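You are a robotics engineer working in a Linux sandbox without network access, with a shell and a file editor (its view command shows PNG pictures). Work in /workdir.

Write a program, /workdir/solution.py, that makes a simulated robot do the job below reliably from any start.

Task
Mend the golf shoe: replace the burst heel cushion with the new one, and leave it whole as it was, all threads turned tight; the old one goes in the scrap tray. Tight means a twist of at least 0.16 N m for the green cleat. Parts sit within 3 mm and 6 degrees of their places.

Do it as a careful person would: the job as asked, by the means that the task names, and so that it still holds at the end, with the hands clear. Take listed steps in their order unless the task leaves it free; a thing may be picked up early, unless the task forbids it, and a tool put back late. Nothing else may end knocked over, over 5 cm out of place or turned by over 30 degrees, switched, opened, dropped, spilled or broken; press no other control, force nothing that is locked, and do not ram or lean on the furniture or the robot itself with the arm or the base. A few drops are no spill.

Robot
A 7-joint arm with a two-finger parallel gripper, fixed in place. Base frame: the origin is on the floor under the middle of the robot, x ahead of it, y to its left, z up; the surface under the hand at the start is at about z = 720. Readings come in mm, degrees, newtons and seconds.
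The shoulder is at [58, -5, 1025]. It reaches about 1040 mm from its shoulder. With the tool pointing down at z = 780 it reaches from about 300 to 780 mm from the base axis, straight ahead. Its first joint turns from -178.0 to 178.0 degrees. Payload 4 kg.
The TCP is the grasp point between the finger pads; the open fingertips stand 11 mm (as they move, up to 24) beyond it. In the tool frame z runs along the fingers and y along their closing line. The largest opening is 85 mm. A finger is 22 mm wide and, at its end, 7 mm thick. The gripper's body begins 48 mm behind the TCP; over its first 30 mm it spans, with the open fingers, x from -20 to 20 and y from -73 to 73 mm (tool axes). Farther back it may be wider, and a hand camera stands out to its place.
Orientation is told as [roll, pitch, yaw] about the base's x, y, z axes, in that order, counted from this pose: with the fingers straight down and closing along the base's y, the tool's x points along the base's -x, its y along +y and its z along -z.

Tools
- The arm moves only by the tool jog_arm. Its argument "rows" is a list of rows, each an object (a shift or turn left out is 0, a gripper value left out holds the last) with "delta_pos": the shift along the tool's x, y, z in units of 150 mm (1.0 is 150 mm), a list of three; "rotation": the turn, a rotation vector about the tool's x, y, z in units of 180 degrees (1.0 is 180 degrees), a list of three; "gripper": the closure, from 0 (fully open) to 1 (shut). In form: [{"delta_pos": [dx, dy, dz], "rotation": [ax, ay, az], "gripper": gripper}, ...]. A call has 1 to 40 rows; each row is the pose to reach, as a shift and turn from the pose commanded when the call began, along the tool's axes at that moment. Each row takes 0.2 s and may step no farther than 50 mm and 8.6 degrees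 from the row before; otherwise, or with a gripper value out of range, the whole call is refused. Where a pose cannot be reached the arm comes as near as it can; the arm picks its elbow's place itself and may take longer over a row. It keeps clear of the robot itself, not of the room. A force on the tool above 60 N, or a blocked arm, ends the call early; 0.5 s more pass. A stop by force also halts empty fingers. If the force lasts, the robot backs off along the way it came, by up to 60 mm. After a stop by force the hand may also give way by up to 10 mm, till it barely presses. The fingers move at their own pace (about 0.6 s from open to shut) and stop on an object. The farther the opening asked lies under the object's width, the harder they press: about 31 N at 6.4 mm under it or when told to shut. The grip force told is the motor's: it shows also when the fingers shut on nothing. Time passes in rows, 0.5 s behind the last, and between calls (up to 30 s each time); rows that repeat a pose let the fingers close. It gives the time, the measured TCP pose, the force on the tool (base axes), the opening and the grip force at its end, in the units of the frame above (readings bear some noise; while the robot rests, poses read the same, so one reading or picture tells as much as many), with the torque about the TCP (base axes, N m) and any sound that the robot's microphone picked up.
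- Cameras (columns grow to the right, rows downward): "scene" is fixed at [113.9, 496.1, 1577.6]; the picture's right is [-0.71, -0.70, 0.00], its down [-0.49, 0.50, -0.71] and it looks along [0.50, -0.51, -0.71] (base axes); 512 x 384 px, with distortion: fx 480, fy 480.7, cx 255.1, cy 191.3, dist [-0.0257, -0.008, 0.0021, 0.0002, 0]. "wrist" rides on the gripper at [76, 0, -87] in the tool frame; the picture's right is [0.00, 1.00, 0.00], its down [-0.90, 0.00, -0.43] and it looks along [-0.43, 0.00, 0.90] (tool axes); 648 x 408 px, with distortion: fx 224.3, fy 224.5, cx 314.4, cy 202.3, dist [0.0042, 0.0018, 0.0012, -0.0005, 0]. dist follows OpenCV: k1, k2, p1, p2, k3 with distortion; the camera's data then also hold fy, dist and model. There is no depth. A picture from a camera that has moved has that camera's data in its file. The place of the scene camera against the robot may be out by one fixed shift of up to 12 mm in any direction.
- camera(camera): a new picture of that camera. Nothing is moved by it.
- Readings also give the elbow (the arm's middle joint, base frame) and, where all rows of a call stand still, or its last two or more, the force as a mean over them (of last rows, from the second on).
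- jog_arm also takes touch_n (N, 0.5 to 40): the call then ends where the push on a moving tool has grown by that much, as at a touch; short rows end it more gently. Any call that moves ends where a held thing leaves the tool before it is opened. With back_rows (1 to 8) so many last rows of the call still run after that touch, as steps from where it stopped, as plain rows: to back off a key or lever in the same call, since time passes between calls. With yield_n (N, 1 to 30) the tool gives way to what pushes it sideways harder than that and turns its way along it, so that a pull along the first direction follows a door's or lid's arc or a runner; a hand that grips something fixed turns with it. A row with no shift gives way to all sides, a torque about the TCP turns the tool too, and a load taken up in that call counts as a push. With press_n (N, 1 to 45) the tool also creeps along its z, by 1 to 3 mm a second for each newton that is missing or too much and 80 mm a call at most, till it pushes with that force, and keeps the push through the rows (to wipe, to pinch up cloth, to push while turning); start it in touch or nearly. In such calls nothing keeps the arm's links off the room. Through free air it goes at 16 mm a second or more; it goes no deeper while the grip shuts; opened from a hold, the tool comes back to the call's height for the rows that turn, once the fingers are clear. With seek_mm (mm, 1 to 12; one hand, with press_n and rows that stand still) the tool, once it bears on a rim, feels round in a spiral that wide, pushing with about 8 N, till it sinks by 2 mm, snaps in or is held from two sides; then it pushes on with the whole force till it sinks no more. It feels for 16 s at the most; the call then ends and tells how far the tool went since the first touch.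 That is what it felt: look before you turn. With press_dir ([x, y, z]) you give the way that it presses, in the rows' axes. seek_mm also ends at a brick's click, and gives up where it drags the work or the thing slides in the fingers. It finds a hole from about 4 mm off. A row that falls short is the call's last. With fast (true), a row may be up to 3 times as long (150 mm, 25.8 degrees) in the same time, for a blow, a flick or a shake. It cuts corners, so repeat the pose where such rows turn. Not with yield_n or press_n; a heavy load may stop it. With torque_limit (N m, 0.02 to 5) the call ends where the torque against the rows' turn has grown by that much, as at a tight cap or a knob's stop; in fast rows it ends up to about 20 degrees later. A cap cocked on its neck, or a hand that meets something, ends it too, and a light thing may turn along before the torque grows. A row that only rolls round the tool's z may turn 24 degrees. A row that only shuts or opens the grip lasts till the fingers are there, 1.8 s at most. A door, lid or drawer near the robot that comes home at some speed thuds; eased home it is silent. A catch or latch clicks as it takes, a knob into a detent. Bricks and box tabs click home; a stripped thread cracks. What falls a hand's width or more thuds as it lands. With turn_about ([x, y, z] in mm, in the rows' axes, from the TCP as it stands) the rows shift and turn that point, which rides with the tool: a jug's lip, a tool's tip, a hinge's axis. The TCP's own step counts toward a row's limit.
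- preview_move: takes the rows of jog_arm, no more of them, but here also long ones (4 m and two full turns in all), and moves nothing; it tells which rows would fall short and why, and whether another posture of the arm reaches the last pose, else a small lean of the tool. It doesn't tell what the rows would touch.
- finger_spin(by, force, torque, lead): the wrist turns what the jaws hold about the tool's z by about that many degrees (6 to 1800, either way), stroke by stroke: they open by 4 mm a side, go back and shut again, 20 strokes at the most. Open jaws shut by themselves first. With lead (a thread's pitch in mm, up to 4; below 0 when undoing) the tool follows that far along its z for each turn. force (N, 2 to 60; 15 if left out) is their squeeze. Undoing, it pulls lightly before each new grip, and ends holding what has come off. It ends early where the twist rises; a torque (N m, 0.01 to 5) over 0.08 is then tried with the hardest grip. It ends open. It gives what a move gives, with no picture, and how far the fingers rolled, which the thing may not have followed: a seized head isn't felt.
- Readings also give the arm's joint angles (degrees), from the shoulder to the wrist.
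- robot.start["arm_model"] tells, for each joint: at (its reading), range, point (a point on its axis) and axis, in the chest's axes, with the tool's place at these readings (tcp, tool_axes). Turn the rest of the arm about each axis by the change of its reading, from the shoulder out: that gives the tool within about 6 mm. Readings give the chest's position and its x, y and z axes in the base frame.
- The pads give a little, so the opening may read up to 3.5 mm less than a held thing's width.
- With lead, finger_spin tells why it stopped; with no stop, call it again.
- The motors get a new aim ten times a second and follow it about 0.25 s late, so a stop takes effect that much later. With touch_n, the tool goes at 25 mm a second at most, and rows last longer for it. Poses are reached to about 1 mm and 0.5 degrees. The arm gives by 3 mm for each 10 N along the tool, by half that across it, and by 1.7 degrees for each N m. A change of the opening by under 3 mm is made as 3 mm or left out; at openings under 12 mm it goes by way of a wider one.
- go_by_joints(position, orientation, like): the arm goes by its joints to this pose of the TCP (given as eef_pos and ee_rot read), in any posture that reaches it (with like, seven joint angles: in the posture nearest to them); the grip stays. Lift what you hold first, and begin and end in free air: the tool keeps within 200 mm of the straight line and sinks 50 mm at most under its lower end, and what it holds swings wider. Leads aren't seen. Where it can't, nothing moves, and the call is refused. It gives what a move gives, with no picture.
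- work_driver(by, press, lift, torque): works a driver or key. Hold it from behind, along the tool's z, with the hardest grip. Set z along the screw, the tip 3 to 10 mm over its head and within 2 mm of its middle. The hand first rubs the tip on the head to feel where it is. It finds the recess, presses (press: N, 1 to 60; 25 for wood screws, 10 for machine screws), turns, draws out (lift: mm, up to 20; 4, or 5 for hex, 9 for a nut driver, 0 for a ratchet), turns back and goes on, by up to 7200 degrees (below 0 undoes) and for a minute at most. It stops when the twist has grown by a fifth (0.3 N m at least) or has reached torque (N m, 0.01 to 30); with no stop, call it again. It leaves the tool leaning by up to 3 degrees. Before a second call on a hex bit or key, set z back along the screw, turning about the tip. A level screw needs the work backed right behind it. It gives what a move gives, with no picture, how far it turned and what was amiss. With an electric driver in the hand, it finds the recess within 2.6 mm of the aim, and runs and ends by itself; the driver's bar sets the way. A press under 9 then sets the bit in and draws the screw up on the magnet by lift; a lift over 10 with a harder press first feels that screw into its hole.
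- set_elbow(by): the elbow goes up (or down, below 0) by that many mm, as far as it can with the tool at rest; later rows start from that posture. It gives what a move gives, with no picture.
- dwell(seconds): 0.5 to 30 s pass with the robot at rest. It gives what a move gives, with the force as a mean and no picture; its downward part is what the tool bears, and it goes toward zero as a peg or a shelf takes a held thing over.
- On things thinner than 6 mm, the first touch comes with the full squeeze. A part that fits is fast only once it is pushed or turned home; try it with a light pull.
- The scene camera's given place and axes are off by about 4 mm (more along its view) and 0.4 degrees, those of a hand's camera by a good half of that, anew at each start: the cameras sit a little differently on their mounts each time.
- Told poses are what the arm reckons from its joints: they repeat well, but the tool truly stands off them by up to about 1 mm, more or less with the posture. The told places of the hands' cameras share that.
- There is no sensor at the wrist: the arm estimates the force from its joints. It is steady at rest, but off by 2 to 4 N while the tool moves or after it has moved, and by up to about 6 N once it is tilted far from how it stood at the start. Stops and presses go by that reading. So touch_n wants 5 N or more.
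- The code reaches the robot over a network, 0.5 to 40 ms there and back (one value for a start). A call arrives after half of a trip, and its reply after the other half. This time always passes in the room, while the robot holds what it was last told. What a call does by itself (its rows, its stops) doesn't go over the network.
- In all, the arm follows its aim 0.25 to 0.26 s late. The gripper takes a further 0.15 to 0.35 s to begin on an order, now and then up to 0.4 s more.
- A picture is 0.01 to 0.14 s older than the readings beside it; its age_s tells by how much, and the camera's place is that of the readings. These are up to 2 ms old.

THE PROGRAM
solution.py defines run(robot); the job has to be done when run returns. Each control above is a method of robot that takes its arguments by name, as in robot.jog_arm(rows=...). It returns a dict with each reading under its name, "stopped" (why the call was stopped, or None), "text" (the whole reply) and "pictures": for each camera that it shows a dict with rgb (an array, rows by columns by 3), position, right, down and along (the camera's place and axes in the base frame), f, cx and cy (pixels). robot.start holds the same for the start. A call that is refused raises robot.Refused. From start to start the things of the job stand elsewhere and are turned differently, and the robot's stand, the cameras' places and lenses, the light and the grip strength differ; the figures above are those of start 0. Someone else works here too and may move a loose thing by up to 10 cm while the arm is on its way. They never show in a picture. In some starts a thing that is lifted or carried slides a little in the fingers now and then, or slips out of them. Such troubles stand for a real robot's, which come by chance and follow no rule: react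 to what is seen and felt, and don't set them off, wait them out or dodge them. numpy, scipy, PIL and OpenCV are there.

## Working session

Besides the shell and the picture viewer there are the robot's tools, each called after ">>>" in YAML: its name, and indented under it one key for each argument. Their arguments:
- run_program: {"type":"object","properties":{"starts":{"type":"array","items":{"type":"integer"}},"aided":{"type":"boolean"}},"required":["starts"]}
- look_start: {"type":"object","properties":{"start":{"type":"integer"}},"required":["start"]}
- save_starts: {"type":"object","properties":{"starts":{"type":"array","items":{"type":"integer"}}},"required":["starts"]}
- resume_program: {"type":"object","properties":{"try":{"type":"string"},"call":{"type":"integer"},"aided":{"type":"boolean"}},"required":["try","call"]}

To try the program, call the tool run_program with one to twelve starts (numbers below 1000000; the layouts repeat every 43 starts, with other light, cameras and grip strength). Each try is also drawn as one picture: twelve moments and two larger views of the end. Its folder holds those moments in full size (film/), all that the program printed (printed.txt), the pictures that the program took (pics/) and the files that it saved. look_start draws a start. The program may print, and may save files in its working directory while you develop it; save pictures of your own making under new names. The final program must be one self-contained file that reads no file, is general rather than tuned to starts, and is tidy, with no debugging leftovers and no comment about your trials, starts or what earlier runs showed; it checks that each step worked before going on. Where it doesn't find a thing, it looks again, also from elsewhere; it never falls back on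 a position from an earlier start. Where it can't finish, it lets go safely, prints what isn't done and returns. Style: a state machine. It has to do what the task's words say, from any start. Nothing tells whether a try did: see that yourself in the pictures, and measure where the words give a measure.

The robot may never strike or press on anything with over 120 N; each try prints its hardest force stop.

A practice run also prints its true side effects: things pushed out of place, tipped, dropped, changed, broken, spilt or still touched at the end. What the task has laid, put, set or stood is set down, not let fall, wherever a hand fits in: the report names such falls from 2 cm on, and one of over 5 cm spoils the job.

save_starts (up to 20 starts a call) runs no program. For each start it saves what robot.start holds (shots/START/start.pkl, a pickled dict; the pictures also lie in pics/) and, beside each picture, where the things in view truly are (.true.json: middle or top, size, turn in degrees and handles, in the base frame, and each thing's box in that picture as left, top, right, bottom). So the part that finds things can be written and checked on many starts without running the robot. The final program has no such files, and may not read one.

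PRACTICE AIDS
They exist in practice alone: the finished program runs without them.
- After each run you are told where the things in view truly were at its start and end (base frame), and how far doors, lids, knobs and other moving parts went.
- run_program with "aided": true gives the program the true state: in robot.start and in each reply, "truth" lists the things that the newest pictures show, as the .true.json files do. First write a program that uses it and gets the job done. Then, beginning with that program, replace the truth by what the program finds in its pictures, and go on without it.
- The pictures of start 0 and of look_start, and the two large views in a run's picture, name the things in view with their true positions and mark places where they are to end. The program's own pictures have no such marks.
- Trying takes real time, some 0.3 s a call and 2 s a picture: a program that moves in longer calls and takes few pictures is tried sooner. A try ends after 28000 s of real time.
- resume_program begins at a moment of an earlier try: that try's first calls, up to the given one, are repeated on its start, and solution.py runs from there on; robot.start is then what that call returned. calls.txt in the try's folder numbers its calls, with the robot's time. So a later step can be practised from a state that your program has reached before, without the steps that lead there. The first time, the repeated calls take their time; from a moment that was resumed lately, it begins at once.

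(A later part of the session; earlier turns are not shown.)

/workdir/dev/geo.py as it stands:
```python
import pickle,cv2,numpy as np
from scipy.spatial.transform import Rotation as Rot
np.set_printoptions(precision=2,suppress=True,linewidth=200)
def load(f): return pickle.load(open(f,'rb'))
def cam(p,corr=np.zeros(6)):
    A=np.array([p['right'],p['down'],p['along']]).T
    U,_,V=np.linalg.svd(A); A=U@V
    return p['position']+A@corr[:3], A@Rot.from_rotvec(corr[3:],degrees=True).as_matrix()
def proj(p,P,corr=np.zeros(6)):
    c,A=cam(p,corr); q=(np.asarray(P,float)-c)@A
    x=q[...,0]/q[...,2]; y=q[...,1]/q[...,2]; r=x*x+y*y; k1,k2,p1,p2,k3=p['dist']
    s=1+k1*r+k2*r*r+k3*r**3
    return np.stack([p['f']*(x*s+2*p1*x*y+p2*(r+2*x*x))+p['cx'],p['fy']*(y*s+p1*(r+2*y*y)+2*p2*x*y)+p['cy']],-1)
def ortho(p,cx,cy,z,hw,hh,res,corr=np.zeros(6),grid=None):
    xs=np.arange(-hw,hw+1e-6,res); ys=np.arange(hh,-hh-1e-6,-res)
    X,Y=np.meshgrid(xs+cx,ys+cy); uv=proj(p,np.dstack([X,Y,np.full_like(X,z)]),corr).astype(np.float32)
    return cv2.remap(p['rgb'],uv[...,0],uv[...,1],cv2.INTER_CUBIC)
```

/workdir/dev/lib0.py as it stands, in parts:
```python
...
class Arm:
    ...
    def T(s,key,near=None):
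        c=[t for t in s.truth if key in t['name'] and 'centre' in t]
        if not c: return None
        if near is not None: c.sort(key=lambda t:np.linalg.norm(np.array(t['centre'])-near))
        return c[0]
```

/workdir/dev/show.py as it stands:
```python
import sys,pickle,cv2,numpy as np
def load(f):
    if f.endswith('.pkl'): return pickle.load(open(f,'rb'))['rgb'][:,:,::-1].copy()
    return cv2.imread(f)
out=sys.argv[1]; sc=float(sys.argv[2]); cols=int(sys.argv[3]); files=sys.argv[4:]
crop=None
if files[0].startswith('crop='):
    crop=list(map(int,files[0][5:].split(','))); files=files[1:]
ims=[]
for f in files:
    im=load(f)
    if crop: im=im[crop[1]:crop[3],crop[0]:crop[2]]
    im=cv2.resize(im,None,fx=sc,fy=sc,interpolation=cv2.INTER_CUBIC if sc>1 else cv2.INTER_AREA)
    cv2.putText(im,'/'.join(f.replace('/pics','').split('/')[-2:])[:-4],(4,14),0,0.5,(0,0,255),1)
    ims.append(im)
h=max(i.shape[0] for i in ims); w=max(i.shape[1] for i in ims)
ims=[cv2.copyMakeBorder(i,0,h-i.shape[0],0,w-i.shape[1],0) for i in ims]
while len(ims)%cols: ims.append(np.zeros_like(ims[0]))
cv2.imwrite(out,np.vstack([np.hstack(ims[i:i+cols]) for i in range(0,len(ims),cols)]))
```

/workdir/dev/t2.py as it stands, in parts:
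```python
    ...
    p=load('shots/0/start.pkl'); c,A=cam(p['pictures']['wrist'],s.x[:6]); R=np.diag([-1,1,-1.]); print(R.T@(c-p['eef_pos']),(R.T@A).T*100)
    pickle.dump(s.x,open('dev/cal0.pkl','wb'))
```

View /tmp/b.png

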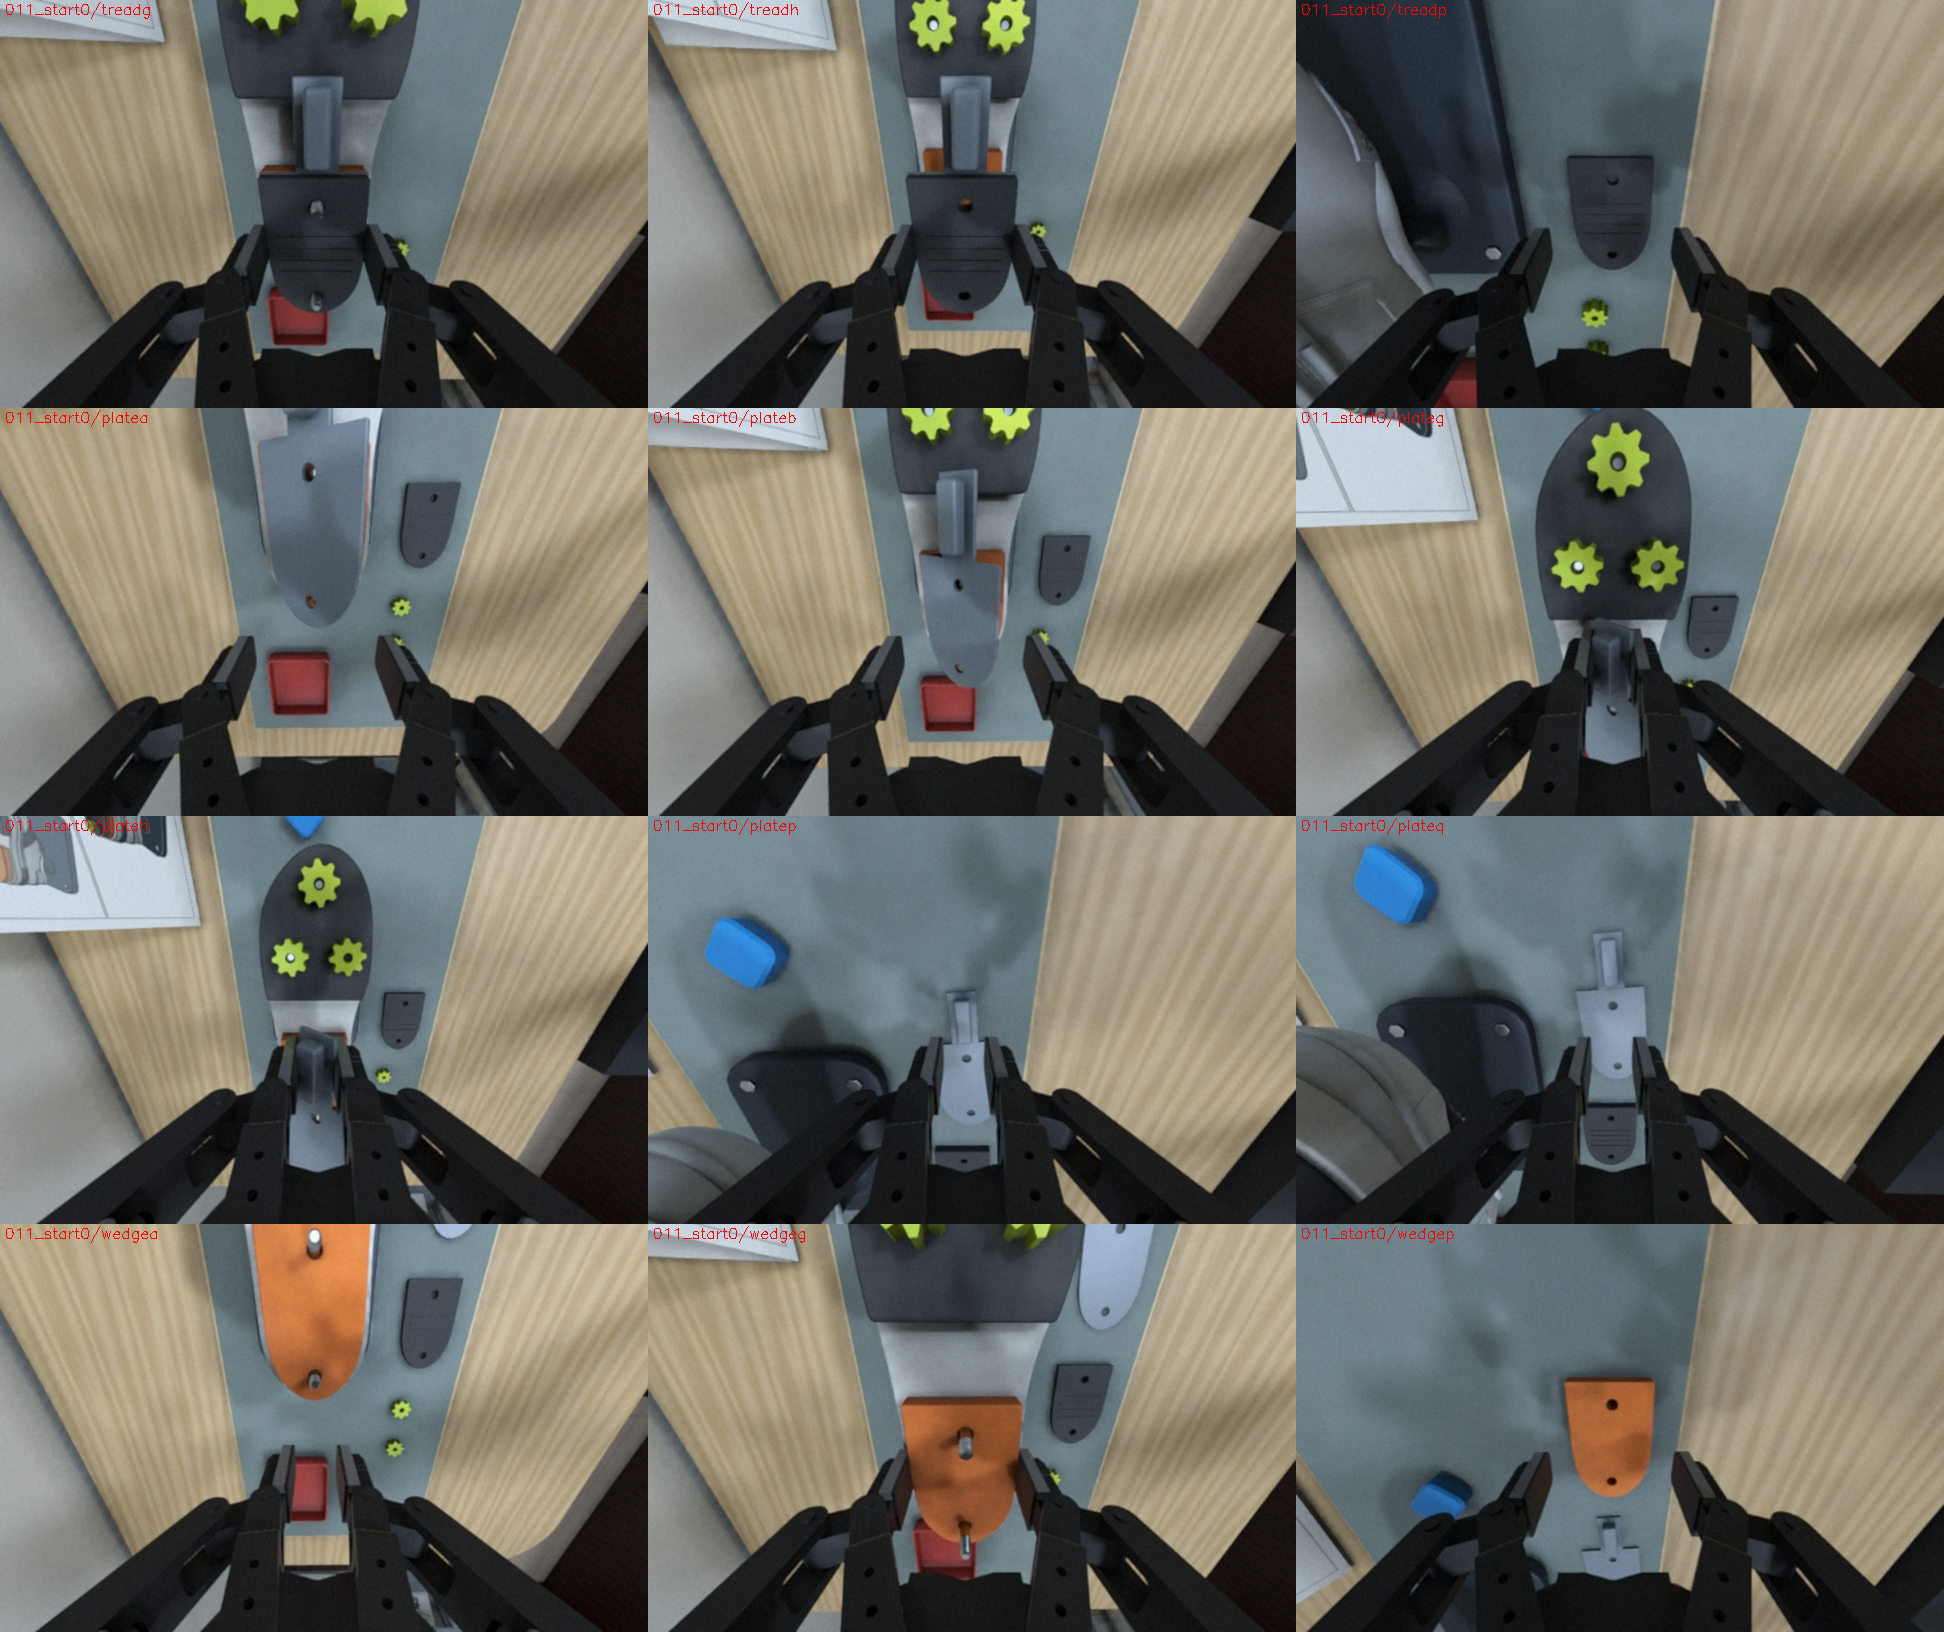

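```bash
cd /workdir; cat > dev/t4.py <<'E'
import sys; sys.path.insert(0,'dev')
from geo import *
corr=pickle.load(open('dev/cal0.pkl','rb'))[:6]
ims=[]
R='runs/011_start0/'
def one(f,cx,cy,z,a0=-60,a1=100,res=.2):
    p=load(f); mid=(a0+a1)/2
    im=ortho(p,cx,cy-mid,z,40,(a1-a0)/2,res,corr).copy()
    im=np.clip(255*(im/255.)**.75,0,255).astype(np.uint8)
    for a in range(a0,a1+1,10):
        y=int((a-a0)/res); cv2.line(im,(0,y),(12,y),(255,0,0),1); cv2.putText(im,str(a),(14,y+4),0,.35,(255,0,0))
    for b in range(-40,50,10):
        x=int((40+b)/res); cv2.line(im,(x,0),(x,12),(255,0,0),1)
    return im
ims=[one(R+'treada.pkl',633,115,886),one(R+'treadb.pkl',633,115,886),one(R+'wedgeb.pkl',633,115,875),one(R+'seata.pkl',633,115,861),one(R+'seatb.pkl',633,115,894.5)]
ims2=[one(R+'treadh.pkl',633,115,931),one(R+'plateq.pkl',502,-3,733),one(R+'seatb.pkl',633,115,872),one(R+'seatb.pkl',633,115,861),one(R+'seatf.pkl',633,115,861)]
cv2.imwrite('/tmp/a.png',np.vstack([np.hstack(ims),np.hstack(ims2)])[:,:,::-1])
E
python3 dev/t4.py
```

```text
(no output)
```

View /tmp/a.png

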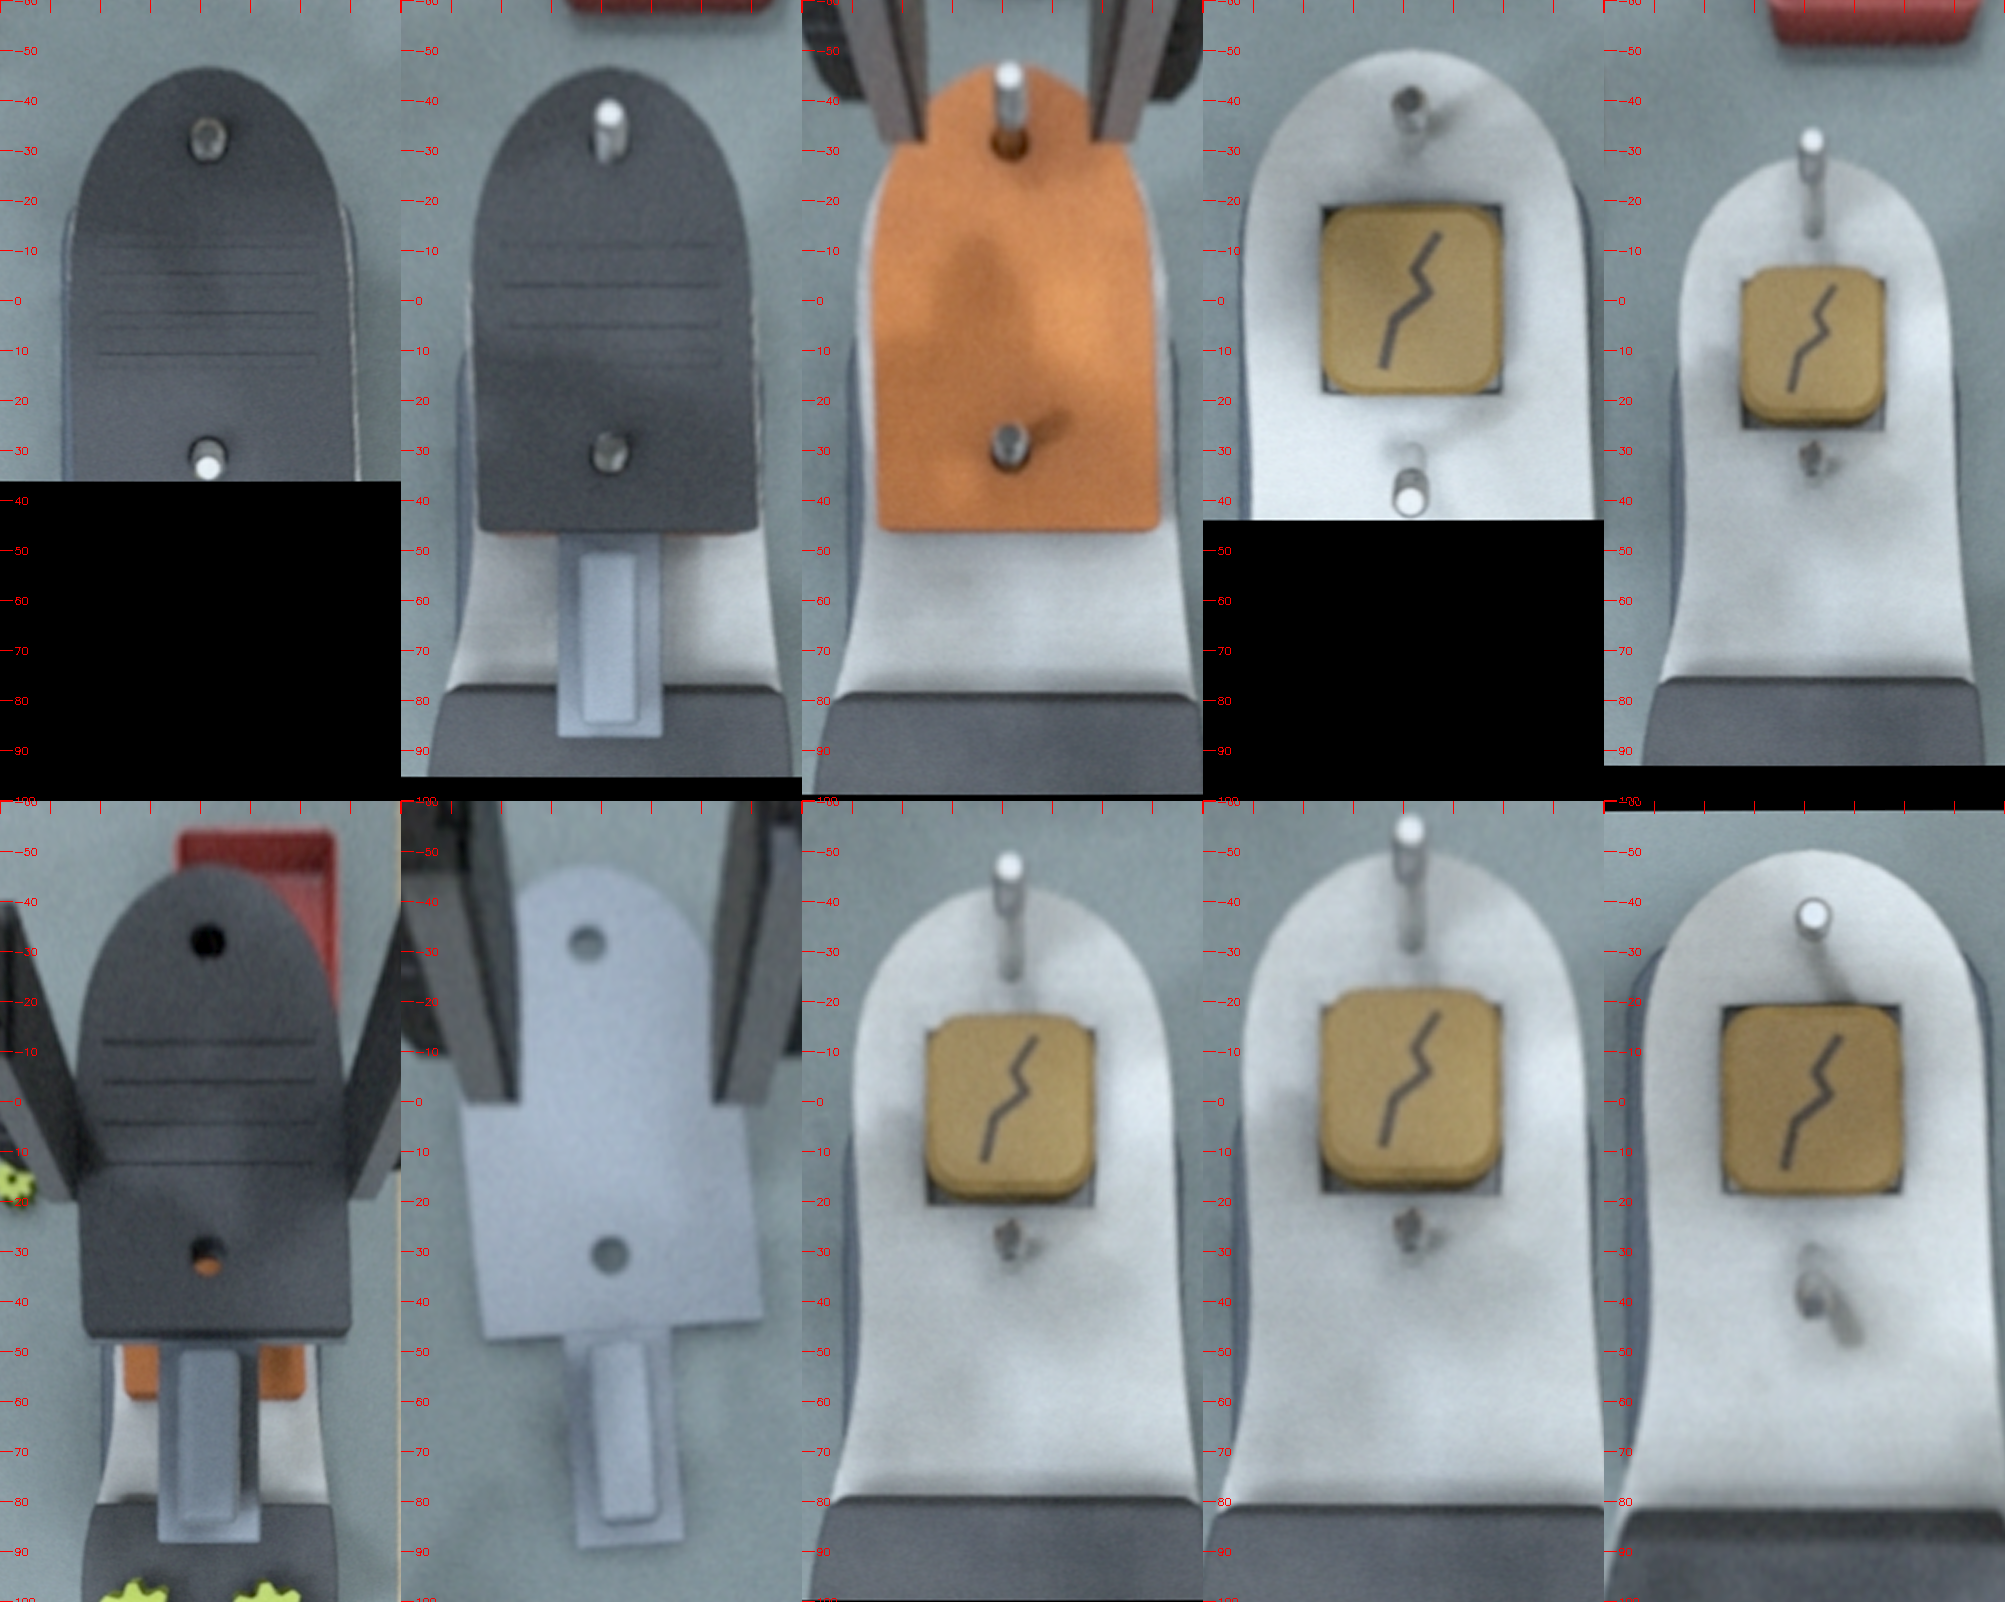

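```bash
cd /workdir; python3 - <<'E'
import sys,glob; sys.path.insert(0,'dev')
from geo import *
for d in ('011_start0','010_start3','010_start7'):
    D=[];M=[]
    for f in sorted(glob.glob(f'runs/{d}/*.pkl')):
        p=load(f)
        if p['rgb'].shape[1]!=648: continue
        A=np.array([p['right'],p['down'],p['along']]).T
        D.append(p['position']-p['p']-p['R']@[75.8,.1,-87.5]); M.append((p['R'].T@A).ravel())
    D=np.array(D);M=np.array(M)
    print(d,len(D),np.median(D,0),D.std(0),abs(D-np.median(D,0)).max(0)); np.set_printoptions(precision=4); print(M.mean(0),M.std(0)); np.set_printoptions(precision=2)
for s in range(6):
    d=load(f'shots/{s}/start.pkl'); p=d['pictures']['wrist']; R=Rot.from_euler('xyz',d['ee_rot'],degrees=True).as_matrix()@np.diag([-1,1,-1.])
    print(R.T@(p['position']-d['eef_pos']), list(d.keys()) if s==0 else '')
print(d['arm_model'])
E
python3 dev/show.py /tmp/b.png 1.0 3 runs/005_start0/{closed,w24,w40}.pkl runs/011_start0/{seatc,seatd,seate}.pkl
```

```text
011_start0 24 [1.81 0.   0.04] [0.19 0.15 0.15] [0.51 0.39 0.37]
[ 0.0004 -0.9027 -0.4303  1.      0.0002  0.0006 -0.0005 -0.4303  0.9027] [0.0005 0.0003 0.0005 0.     0.0006 0.0005 0.0006 0.0005 0.0003]
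010_start3 20 [-1.88  0.59  0.17] [0.2  0.15 0.16] [0.38 0.36 0.46]
[ 0.0005 -0.9025 -0.4307  1.      0.0004  0.0003 -0.0001 -0.4307  0.9025] [0.0005 0.0003 0.0005 0.     0.0006 0.0006 0.0006 0.0005 0.0003]
010_start7 21 [-0.54  1.27 -0.07] [0.17 0.18 0.14] [0.41 0.43 0.4 ]
[-0.0009 -0.9025 -0.4307  1.     -0.0006 -0.0008  0.0005 -0.4307  0.9025] [0.0004 0.0002 0.0004 0.     0.0005 0.0006 0.0007 0.0004 0.0002]
[ 74.2  -0.1 -87.3] ['stopped', 'text', 'clock', 'eef_pos', 'ee_rot', 'wrist_force', 'ft_torque', 'width', 'gripper_force', 'joint angles', 'elbow', 'chest position', 'chest axes', 'pictures', 'arm_model']
[ 76.    -1.57 -87.5 ] 
[ 74.35   0.85 -87.93] 
[ 77.3   0.4 -87.6] 
[ 77.4   0.9 -87.5] 
[ 75.75  -1.75 -87.46] 
{'at': [109.9, -27.66, 69.52, 86.19, 26.51, 102.93, 143.54], 'range': [[-175.0, 175.0], [-126.0, 126.0], [-175.0, 175.0], [2.0, 145.0], [-175.0, 175.0], [-117.0, 117.0], [-175.0, 175.0]], 'point': [[60.0, 0.0, -128.4], [65.1, 1.8, 0.0], [104.3, -87.8, 186.3], [133.6, -175.4, 375.4], [293.2, -50.3, 424.3], [376.1, 11.2, 447.7], [375.7, 11.0, 280.2]], 'axis': [[0.0, 0.0, 1.0], [-0.9403, -0.3405, 0.0], [-0.158, 0.4365, -0.8857], [-0.6115, 0.6611, 0.4349], [-0.7841, -0.58, -0.221], [-0.5946, 0.8041, -0.0005], [0.002, 0.0021, 1.0]], 'slides': [False, False, False, False, False, False, False], 'tcp': [375.4, 10.7, 138.2], 'tool_axes': [[-1.0, -0.0003, 0.002], [-0.0003, 1.0, -0.0021], [-0.002, -0.0021, -1.0]]}
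```

View /tmp/b.png

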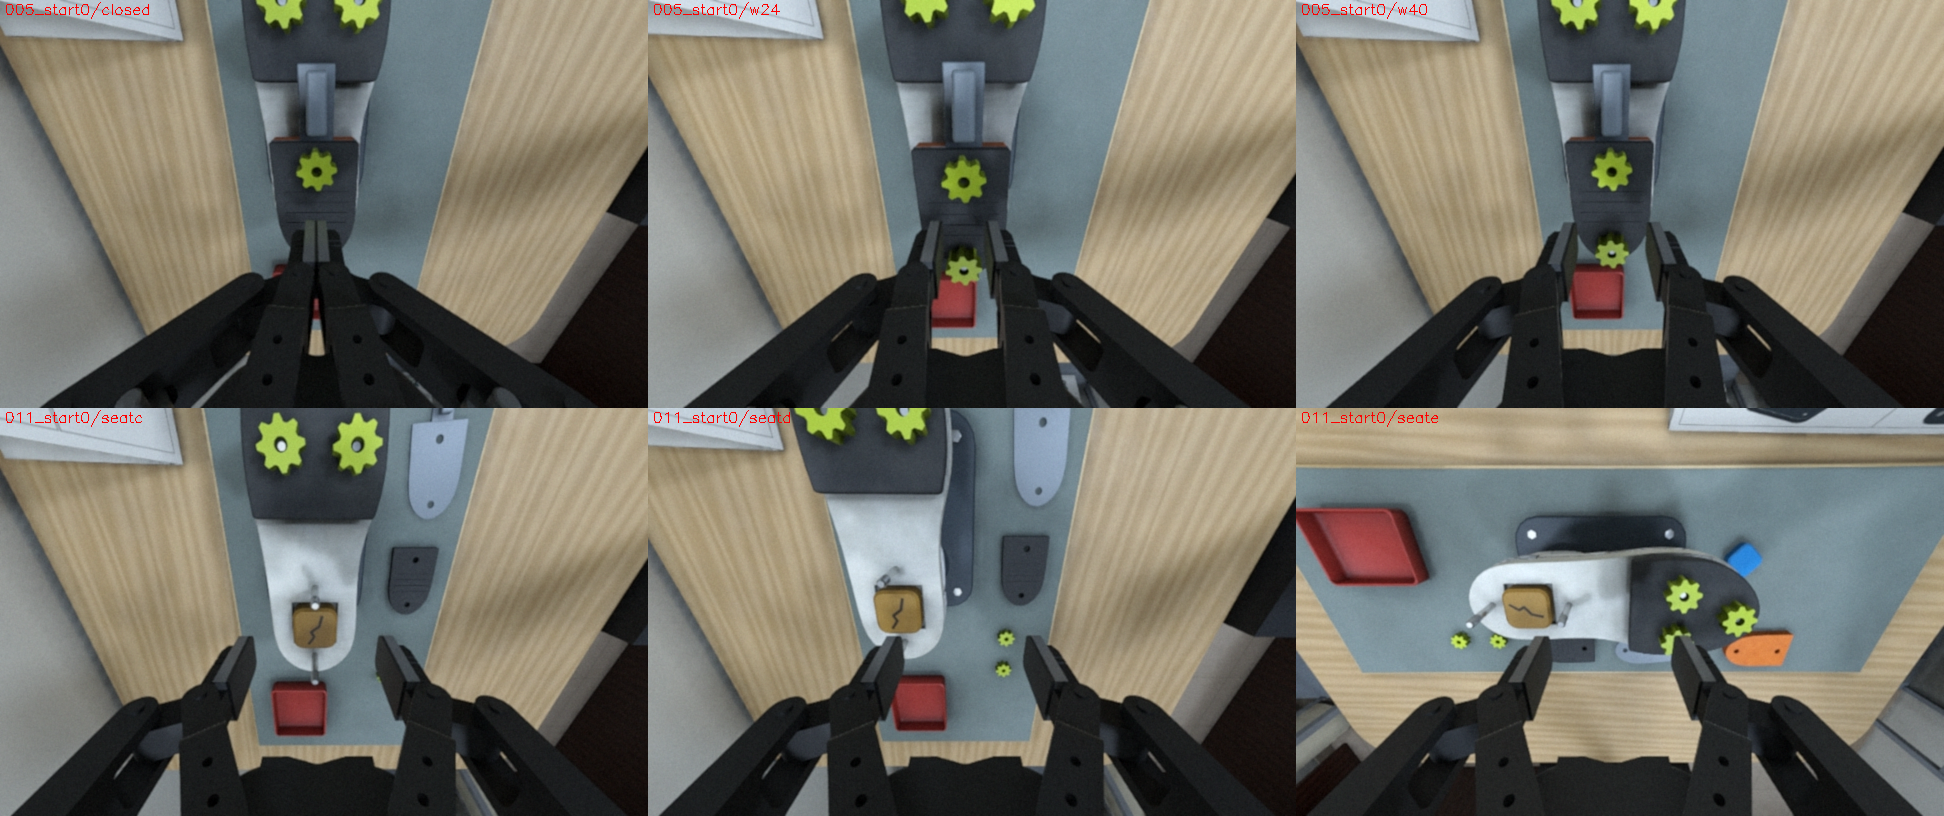

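```bash
mkdir -p /workdir/src; cd /workdir; cat > src/a_base.py <<'E'
"""Replace the burst heel cushion of a golf shoe.

The job is a state machine (class Job).  Things are located with the wrist camera, by
fitting their outlines to the edges in its pictures.  Units are mm, degrees and newtons.
A pose is a 4 x 4 matrix.  The shoe's frame lies on the heel seat midway between the two
studs, with x toward the toe; a part's frame lies in the middle of its underside.
"""
import itertools
import math
from collections import namedtuple

import cv2
import numpy as np
from scipy.interpolate import PchipInterpolator
from scipy.spatial.transform import Rotation


class Trouble(Exception):
    """A step cannot be finished."""


# ---------------------------------------------------------------- poses

def pose(position=(0, 0, 0), yaw=0.0):
    """An upright frame at this position, turned by yaw."""
    return twist([*position, 0, 0, yaw])


def twist(step):
    """The pose given by a shift and a rotation vector."""
    frame = np.eye(4)
    frame[:3, :3] = Rotation.from_rotvec(step[3:], degrees=True).as_matrix()
    frame[:3, 3] = step[:3]
    return frame


def untwist(frame):
    return np.r_[frame[:3, 3], Rotation.from_matrix(frame[:3, :3]).as_rotvec(degrees=True)]


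def inverse(frame):
    return np.linalg.inv(frame)


def apply(frame, points):
    return np.asarray(points, float) @ frame[:3, :3].T + frame[:3, 3]


def raised(frame, height):
    return pose((0, 0, height)) @ frame


def wrap(angle, period=360.0):
    return (angle + period / 2) % period - period / 2


def heading(frame):
    """The direction of a frame's x axis, seen from above."""
    return math.degrees(math.atan2(frame[1, 0], frame[0, 0]))


def slant(frame):
    """The angle between a frame's z axis and the vertical."""
    return math.degrees(math.acos(min(1.0, abs(frame[2, 2]))))


def apart(first, second):
    """The distance between two frames, seen from above."""
    return float(np.linalg.norm(first[:2, 3] - second[:2, 3]))


DOWN = np.diag([-1.0, 1.0, -1.0, 1.0])


def hand_pose(position, yaw, lean=0.0):
    """The tool pointing down; a positive lean moves the wrist toward the camera's side."""
    return pose(position, yaw) @ DOWN @ twist([0, 0, 0, 0, -lean, 0])


def hand_yaw(tool):
    return math.degrees(math.atan2(-tool[0, 1], tool[1, 1]))


def fingertip(width):
    """How far the fingertips stand beyond the TCP at this opening."""
    return math.sqrt(57.15 ** 2 - max(width / 2 - 5, 0) ** 2) - 32.5 + 0.4 * (width / 85) ** 2

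E
cat > src/b_vision.py <<'E'

# ---------------------------------------------------------------- outlines

class Outline:
    """Edge points of a thing with their outward normals.

    `tones` are colour weights under which the inside is the brighter side.  Where a wall
    of height `drops` faces the camera, its foot is the edge that is seen.
    """

    def __init__(self, points, normals, tones, drops):
        self.points, self.normals, self.tones, self.drops = points, normals, tones, drops

    @classmethod
    def of(cls, corners, z, tone, drop=0.0, step=2.0, closed=True):
        """The edges along a counter-clockwise polygon at height z."""
        corners = np.asarray(corners, float)
        ends = np.roll(corners, -1, axis=0) if closed else corners[1:]
        points, normals = [], []
        for start, end in zip(corners, ends):
            side = end - start
            length = np.linalg.norm(side)
            count = max(1, round(length / step))
            points += [(*(start + side * (i + 0.5) / count), z) for i in range(count)]
            normals += [(side[1] / length, -side[0] / length, 0.0)] * count
        count = len(points)
        return cls(np.array(points), np.array(normals), np.tile(tone, (count, 1)), np.full(count, drop))

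    def __add__(self, other):
        return Outline(*(np.concatenate(pair) for pair in zip(self.fields(), other.fields())))

    def fields(self):
        return self.points, self.normals, self.tones, self.drops

    def moved(self, frame):
        return Outline(apply(frame, self.points), self.normals @ frame[:3, :3].T, self.tones, self.drops)

    def where(self, keep):
        return Outline(*(field[keep] for field in self.fields()))


def arc(centre, radius, start=0.0, end=360.0, count=17):
    angles = np.radians(np.linspace(start, end, count))
    return np.c_[np.cos(angles), np.sin(angles)] * radius + centre


def hole(centre, radius):
    return arc(centre, radius)[:0:-1]


def rounded_box(length, width, radius):
    x, y = length / 2 - radius, width / 2 - radius
    centres = [(x, y), (-x, y), (-x, -y), (x, -y)]
    return np.vstack([arc(centre, radius, 90 * i, 90 * i + 90, 6) for i, centre in enumerate(centres)])


def curve(knots, step=2.0):
    """A smooth line through the knots."""
    knots = np.asarray(knots, float)
    run = np.r_[0, np.cumsum(np.linalg.norm(np.diff(knots, axis=0), axis=1))]
    return PchipInterpolator(run, knots)(np.linspace(0, run[-1], round(run[-1] / step) + 1))


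# ---------------------------------------------------------------- pictures

class View:
    """A picture and the pose of its camera; for the wrist camera also the hand's state."""

    def __init__(self, picture, camera, tool=None, width=None):
        self.rgb = cv2.GaussianBlur(picture["rgb"].astype(np.float32), (0, 0), 0.6)
        self.rgb *= 120.0 / max(float(self.rgb[:len(self.rgb) * 2 // 3].mean()), 1.0)
        self.lens = np.array([[picture["f"], 0, picture["cx"]],
                              [0, picture.get("fy", picture["f"]), picture["cy"]], [0, 0, 1.0]])
        self.dist = np.array(picture.get("dist", [0] * 5), float)
        self.camera, self.tool, self.width = camera, tool, width

    def project(self, local):
        """Pixels of points given in the camera's frame."""
        x, y = np.moveaxis(np.clip(local[..., :2] / np.maximum(local[..., 2:], 1.0), -2, 2), -1, 0)
        k1, k2, p1, p2, k3 = self.dist
        r = x * x + y * y
        gain = 1 + r * (k1 + r * (k2 + r * k3))
        bent = np.stack([x * gain + 2 * p1 * x * y + p2 * (r + 2 * x * x),
                         y * gain + p1 * (r + 2 * y * y) + 2 * p2 * x * y], axis=-1)
        return bent * np.diag(self.lens)[:2] + self.lens[:2, 2]

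    def pixels(self, points):
        return self.project(apply(inverse(self.camera), points))

    def on_level(self, pixels, z):
        """Where the rays through these pixels meet the level z."""
        flat = cv2.undistortPoints(np.reshape(pixels, (-1, 1, 2)).astype(float), self.lens, self.dist)[:, 0]
        rays = np.c_[flat, np.ones(len(flat))] @ self.camera[:3, :3].T
        eye = self.camera[:3, 3]
        return eye + rays * ((z - eye[2]) / np.minimum(rays[:, 2:], -0.05))

    def sample(self, pixels):
        pixels = pixels.astype(np.float32)
        return cv2.remap(self.rgb, pixels[..., 0], pixels[..., 1], cv2.INTER_CUBIC, borderMode=cv2.BORDER_REPLICATE)

    def sees(self, points):
        """Which points are in the picture and not behind the hand."""
        pixels = self.pixels(points)
        seen = np.all((pixels > 4) & (pixels < np.array(self.rgb.shape[1::-1]) - 5), axis=-1)
        if self.tool is None:
            return seen
        eye = apply(inverse(self.tool), self.camera[:3, 3])
        rays = apply(inverse(self.tool), points) - eye
        rays[np.abs(rays) < 1e-6] = 1e-6
        half, tip = self.width / 2, fingertip(self.width)
        front = eye + rays * ((20 - eye[0]) / np.minimum(rays[..., :1], -1e-6))
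        y, z = np.abs(front[..., 1]), front[..., 2]
        seen &= z > -50.5
        seen &= (y < 0.7 * half - 1) | (z > tip - 56)
        seen &= (y < 0.8 * half + 4) | (z > tip - 42 - 0.62 * np.maximum(y - 0.8 * half - 18, 0))
        for inner, outer, end in ((half - 1, half + 9, tip + 1), (half + 6, half + 18, tip - 5)):
            for side in (-1, 1):
                box = np.array([[-12, side * inner, tip - 45], [12, side * outer, end]])
                low, high = (box[0] - eye) / rays, (box[1] - eye) / rays
                enter, leave = np.minimum(low, high).max(axis=-1), np.maximum(low, high).min(axis=-1)
                seen &= (enter > leave) | (enter > 1)
        return seen

    def plan(self, frame, half, cell):
        """The picture laid flat on the frame's plane, and which of its cells are seen."""
        ticks = np.arange(-half, half + 1) * cell
        x, y = np.meshgrid(ticks, ticks)
        points = apply(frame, np.dstack([x, y, np.zeros_like(x)]))
        return self.sample(self.pixels(points)), self.sees(points)

    def blobs(self, test, least=6):
        """The middles (pixels) and areas of the patches whose colour passes the test."""
        mask = test(*np.moveaxis(self.rgb + 8, -1, 0)).astype(np.uint8)
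        _, _, stats, middles = cv2.connectedComponentsWithStats(mask)
        areas = stats[1:, cv2.CC_STAT_AREA]
        return middles[1:][areas >= least], areas[areas >= least]


Fit = namedtuple("Fit", "pose support seen")


def find_edges(view, outline, frame, reach):
    """Look across the outline, lying at this pose, for the picture's edges.

    Gives the points that are in view, their normals in the picture, the edge's pixels and
    the edge's contrast.
    """
    eye = apply(inverse(frame), view.camera[:3, 3])
    points = outline.points.copy()
    points[:, 2] -= outline.drops * (np.sum((eye - points) * outline.normals, axis=1) > 0)
    keep = view.sees(apply(frame, points))
    points, normals, tones = points[keep], outline.normals[keep], outline.tones[keep]
    if not len(points):
        return points, np.zeros((0, 2)), np.zeros((0, 2)), np.zeros(0)
    pixels = view.pixels(apply(frame, points))
    along = view.pixels(apply(frame, points + 0.1 * np.cross(normals, [0, 0, 1]))) - pixels
    across = along[:, ::-1] * [1, -1] / (np.linalg.norm(along, axis=1, keepdims=True) + 1e-9)
    outward = view.pixels(apply(frame, points + 0.1 * normals)) - pixels
    across *= np.sign(np.sum(across * outward, axis=1, keepdims=True))
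    steps = np.arange(-reach - 1.5, reach + 1.6, 0.5)
    colours = view.sample(pixels[:, None] + steps[:, None] * across[:, None])
    profile = np.einsum("nsc,nc->ns", colours, tones)
    fall = profile[:, :-4] - profile[:, 4:]
    middle = fall[:, 1:-1]
    peaks = (middle >= fall[:, :-2]) & (middle >= fall[:, 2:]) & (middle > 0)
    merit = peaks * np.sqrt(np.maximum(middle, 0)) * np.exp(-0.5 * (steps[3:-3] / reach) ** 2)
    rows, best = np.arange(len(points)), merit.argmax(axis=1) + 1
    before, peak, after = fall[rows, best - 1], fall[rows, best], fall[rows, best + 1]
    offset = steps[best + 2] + 0.25 * np.clip((after - before) / np.maximum(2 * peak - before - after, 1e-6), -1, 1)
    return points, across, pixels + offset[:, None] * across, peak * (merit.max(axis=1) > 0)


def adjust(outline, views, place, spread, reaches=(4, 3, 2, 2, 1.5)):
    """Fit the parameters of `place`, which gives the outline's pose in each view.

    `spread` says how far each parameter may stand from zero.  Gives the parameters, the
    share of the outline in view that lies on edges, and the share that is in view.
    """
    spread = np.asarray(spread, float)
    values = np.zeros(len(spread))
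    for reach in reaches:
        edges = [find_edges(view, outline, frame, reach) for view, frame in zip(views, place(values))]
        contrast = np.concatenate([edge[3] for edge in edges])
        if len(contrast) < 12:
            return values, 0.0, 0.0

        def misses(trial):
            return np.concatenate([np.sum((view.pixels(apply(frame, points)) - pixels) * across, axis=1)
                                   for view, frame, (points, across, pixels, _) in zip(views, place(trial), edges)])

        miss = misses(values)
        slopes = np.array([(misses(values + 0.01 * unit) - miss) / 0.01 for unit in np.eye(len(values))]).T
        change = np.zeros(len(values))
        for scale in (reach / 2, reach / 3, reach / 4):
            weights = np.clip(contrast / 14, 0, 1) ** 2 / (1 + ((miss + slopes @ change) / scale) ** 2)
            weighted = slopes.T * weights
            change = -np.linalg.solve(weighted @ slopes + np.diag(spread ** -2), weighted @ miss + values / spread ** 2)
        values = values + change
    on_edge = (np.abs(miss + slopes @ change) < 0.8) & (contrast > 5)
    return values, float(on_edge.mean()), len(contrast) / len(outline.points) / len(views)


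def refine(outline, views, frame, spread, **options):
    """Fit a thing's pose, starting from `frame`; `spread` is per axis of shift and turn."""
    values, support, seen = adjust(outline, views, lambda step: [frame @ twist(step)] * len(views),
                                   np.maximum(spread, 1e-3), **options)
    return Fit(frame @ twist(values), support, seen)


def search(outline, view, frame, radius, yaws, cell, count=3):
    """The poses around `frame`, in its plane, at which the outline matches the picture best."""
    top = np.median(outline.points[:, 2])
    outline = outline.where(np.abs(outline.points[:, 2] - top) < 1.5)
    size = int(np.linalg.norm(outline.points[:, :2], axis=1).max() / cell) + 2
    span = int(radius / cell) + 1
    colours, seen = view.plan(frame @ pose((0, 0, top)), span + size, cell)
    tone = cv2.GaussianBlur(colours @ outline.tones[0].astype(np.float32), (0, 0), 0.9)
    slope = -np.dstack([cv2.Sobel(tone, cv2.CV_32F, 1, 0), cv2.Sobel(tone, cv2.CV_32F, 0, 1)]) / 8
    slope *= (seen / (np.linalg.norm(slope, axis=2) + 4))[..., None].astype(np.float32)
    scores = []
    for yaw in yaws:
        turned = outline.moved(pose(yaw=yaw))
        columns, rows = (np.rint(turned.points[:, :2] / cell).astype(int) + size).T
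        stencil = np.zeros((2 * size + 1, 2 * size + 1, 2), np.float32)
        np.add.at(stencil, (rows, columns), turned.normals[:, :2])
        scores.append(cv2.matchTemplate(slope, stencil, cv2.TM_CCORR))
    score, turn = np.max(scores, axis=0), np.argmax(scores, axis=0)
    found = []
    for _ in range(count):
        row, column = np.unravel_index(score.argmax(), score.shape)
        if score[row, column] <= 0:
            break
        found.append(frame @ pose(((column - span) * cell, (row - span) * cell, 0), yaws[turn[row, column]]))
        cv2.circle(score, (int(column), int(row)), max(2, size // 3), 0, -1)
    return found

E
cat > dev/V.py <<'E'
import pickle,sys,glob
for _f in sorted(glob.glob('/workdir/src/[a-z]_*.py')):
    exec(compile(open(_f).read(),_f,'exec'))
np.set_printoptions(precision=2,suppress=True,linewidth=200)
NOM=np.eye(4); NOM[:3,:3]=Rotation.from_matrix([[0,-.9025,-.4307],[1,0,0],[0,-.4307,.9025]]).as_matrix(); NOM[:3,3]=[75.8,0,-87.5]
def lv(f,mount=NOM,width=None):
    p=pickle.load(open(f,'rb')); T=np.eye(4); T[:3,:3]=p['R']; T[:3,3]=p['p']
    v=View(p,T@mount,T,width if width is not None else p.get('width') or 85); v.raw=p['rgb']; v.truth=p.get('truth'); v.name=f
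    return v
def draw(v,items,sc=3,crop=None,mask=False):
    im=cv2.resize(v.raw,None,fx=sc,fy=sc,interpolation=cv2.INTER_CUBIC)
    if mask:
        u,w=np.meshgrid(np.arange(0,648,3),np.arange(0,408,3)); px=np.c_[u.ravel(),w.ravel()]
        s=v.sees(v.on_level(px,v.tool[2,3]-100))
        for q in px[~s]: cv2.circle(im,(int((q[0]+.5)*sc),int((q[1]+.5)*sc)),1,(255,0,255),-1)
    for o,fr in items:
        pts,ac,px,c=find_edges(v,o,fr,1.5)
        for q,e,k in zip(v.pixels(apply(fr,pts)),px,c):
            cv2.circle(im,tuple(int(t) for t in (q+.5)*sc),1,(255,0,0) if k<=5 or np.linalg.norm(q-e)>.8 else (0,255,255),-1)
    if crop: im=im[int(crop[1]*sc):int(crop[3]*sc),int(crop[0]*sc):int(crop[2]*sc)]
    im=np.ascontiguousarray(im); cv2.putText(im,'/'.join(v.name.split('/')[-2:]),(4,14),0,.5,(255,0,0))
    return im
def sheet(ims,cols,out='/tmp/a.png'):
    h=max(i.shape[0] for i in ims); w=max(i.shape[1] for i in ims)
    ims=[cv2.copyMakeBorder(i,0,h-i.shape[0],0,w-i.shape[1],0) for i in ims]
    while len(ims)%cols: ims.append(np.zeros_like(ims[0]))
    cv2.imwrite(out,np.vstack([np.hstack(ims[i:i+cols]) for i in range(0,len(ims),cols)])[:,:,::-1])
E
cat > dev/t5.py <<'E'
exec(open('dev/V.py').read())
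print([round(fingertip(w),1) for w in (0,24,34,58,68,85)])
vs=[lv('runs/005_start0/closed.pkl',width=0),lv('runs/005_start0/w24.pkl',width=24),lv('runs/005_start0/w40.pkl',width=40),lv('runs/011_start0/wedgeg.pkl'),lv('runs/011_start0/seatc.pkl'),lv('runs/010_start3/k1.pkl')]
sheet([draw(v,[],1.5,(0,180,648,408),True) for v in vs],2)
E
python3 dev/t5.py
```

```text
[24.6, 24.3, 23.4, 19.6, 17.0, 11.0]
```

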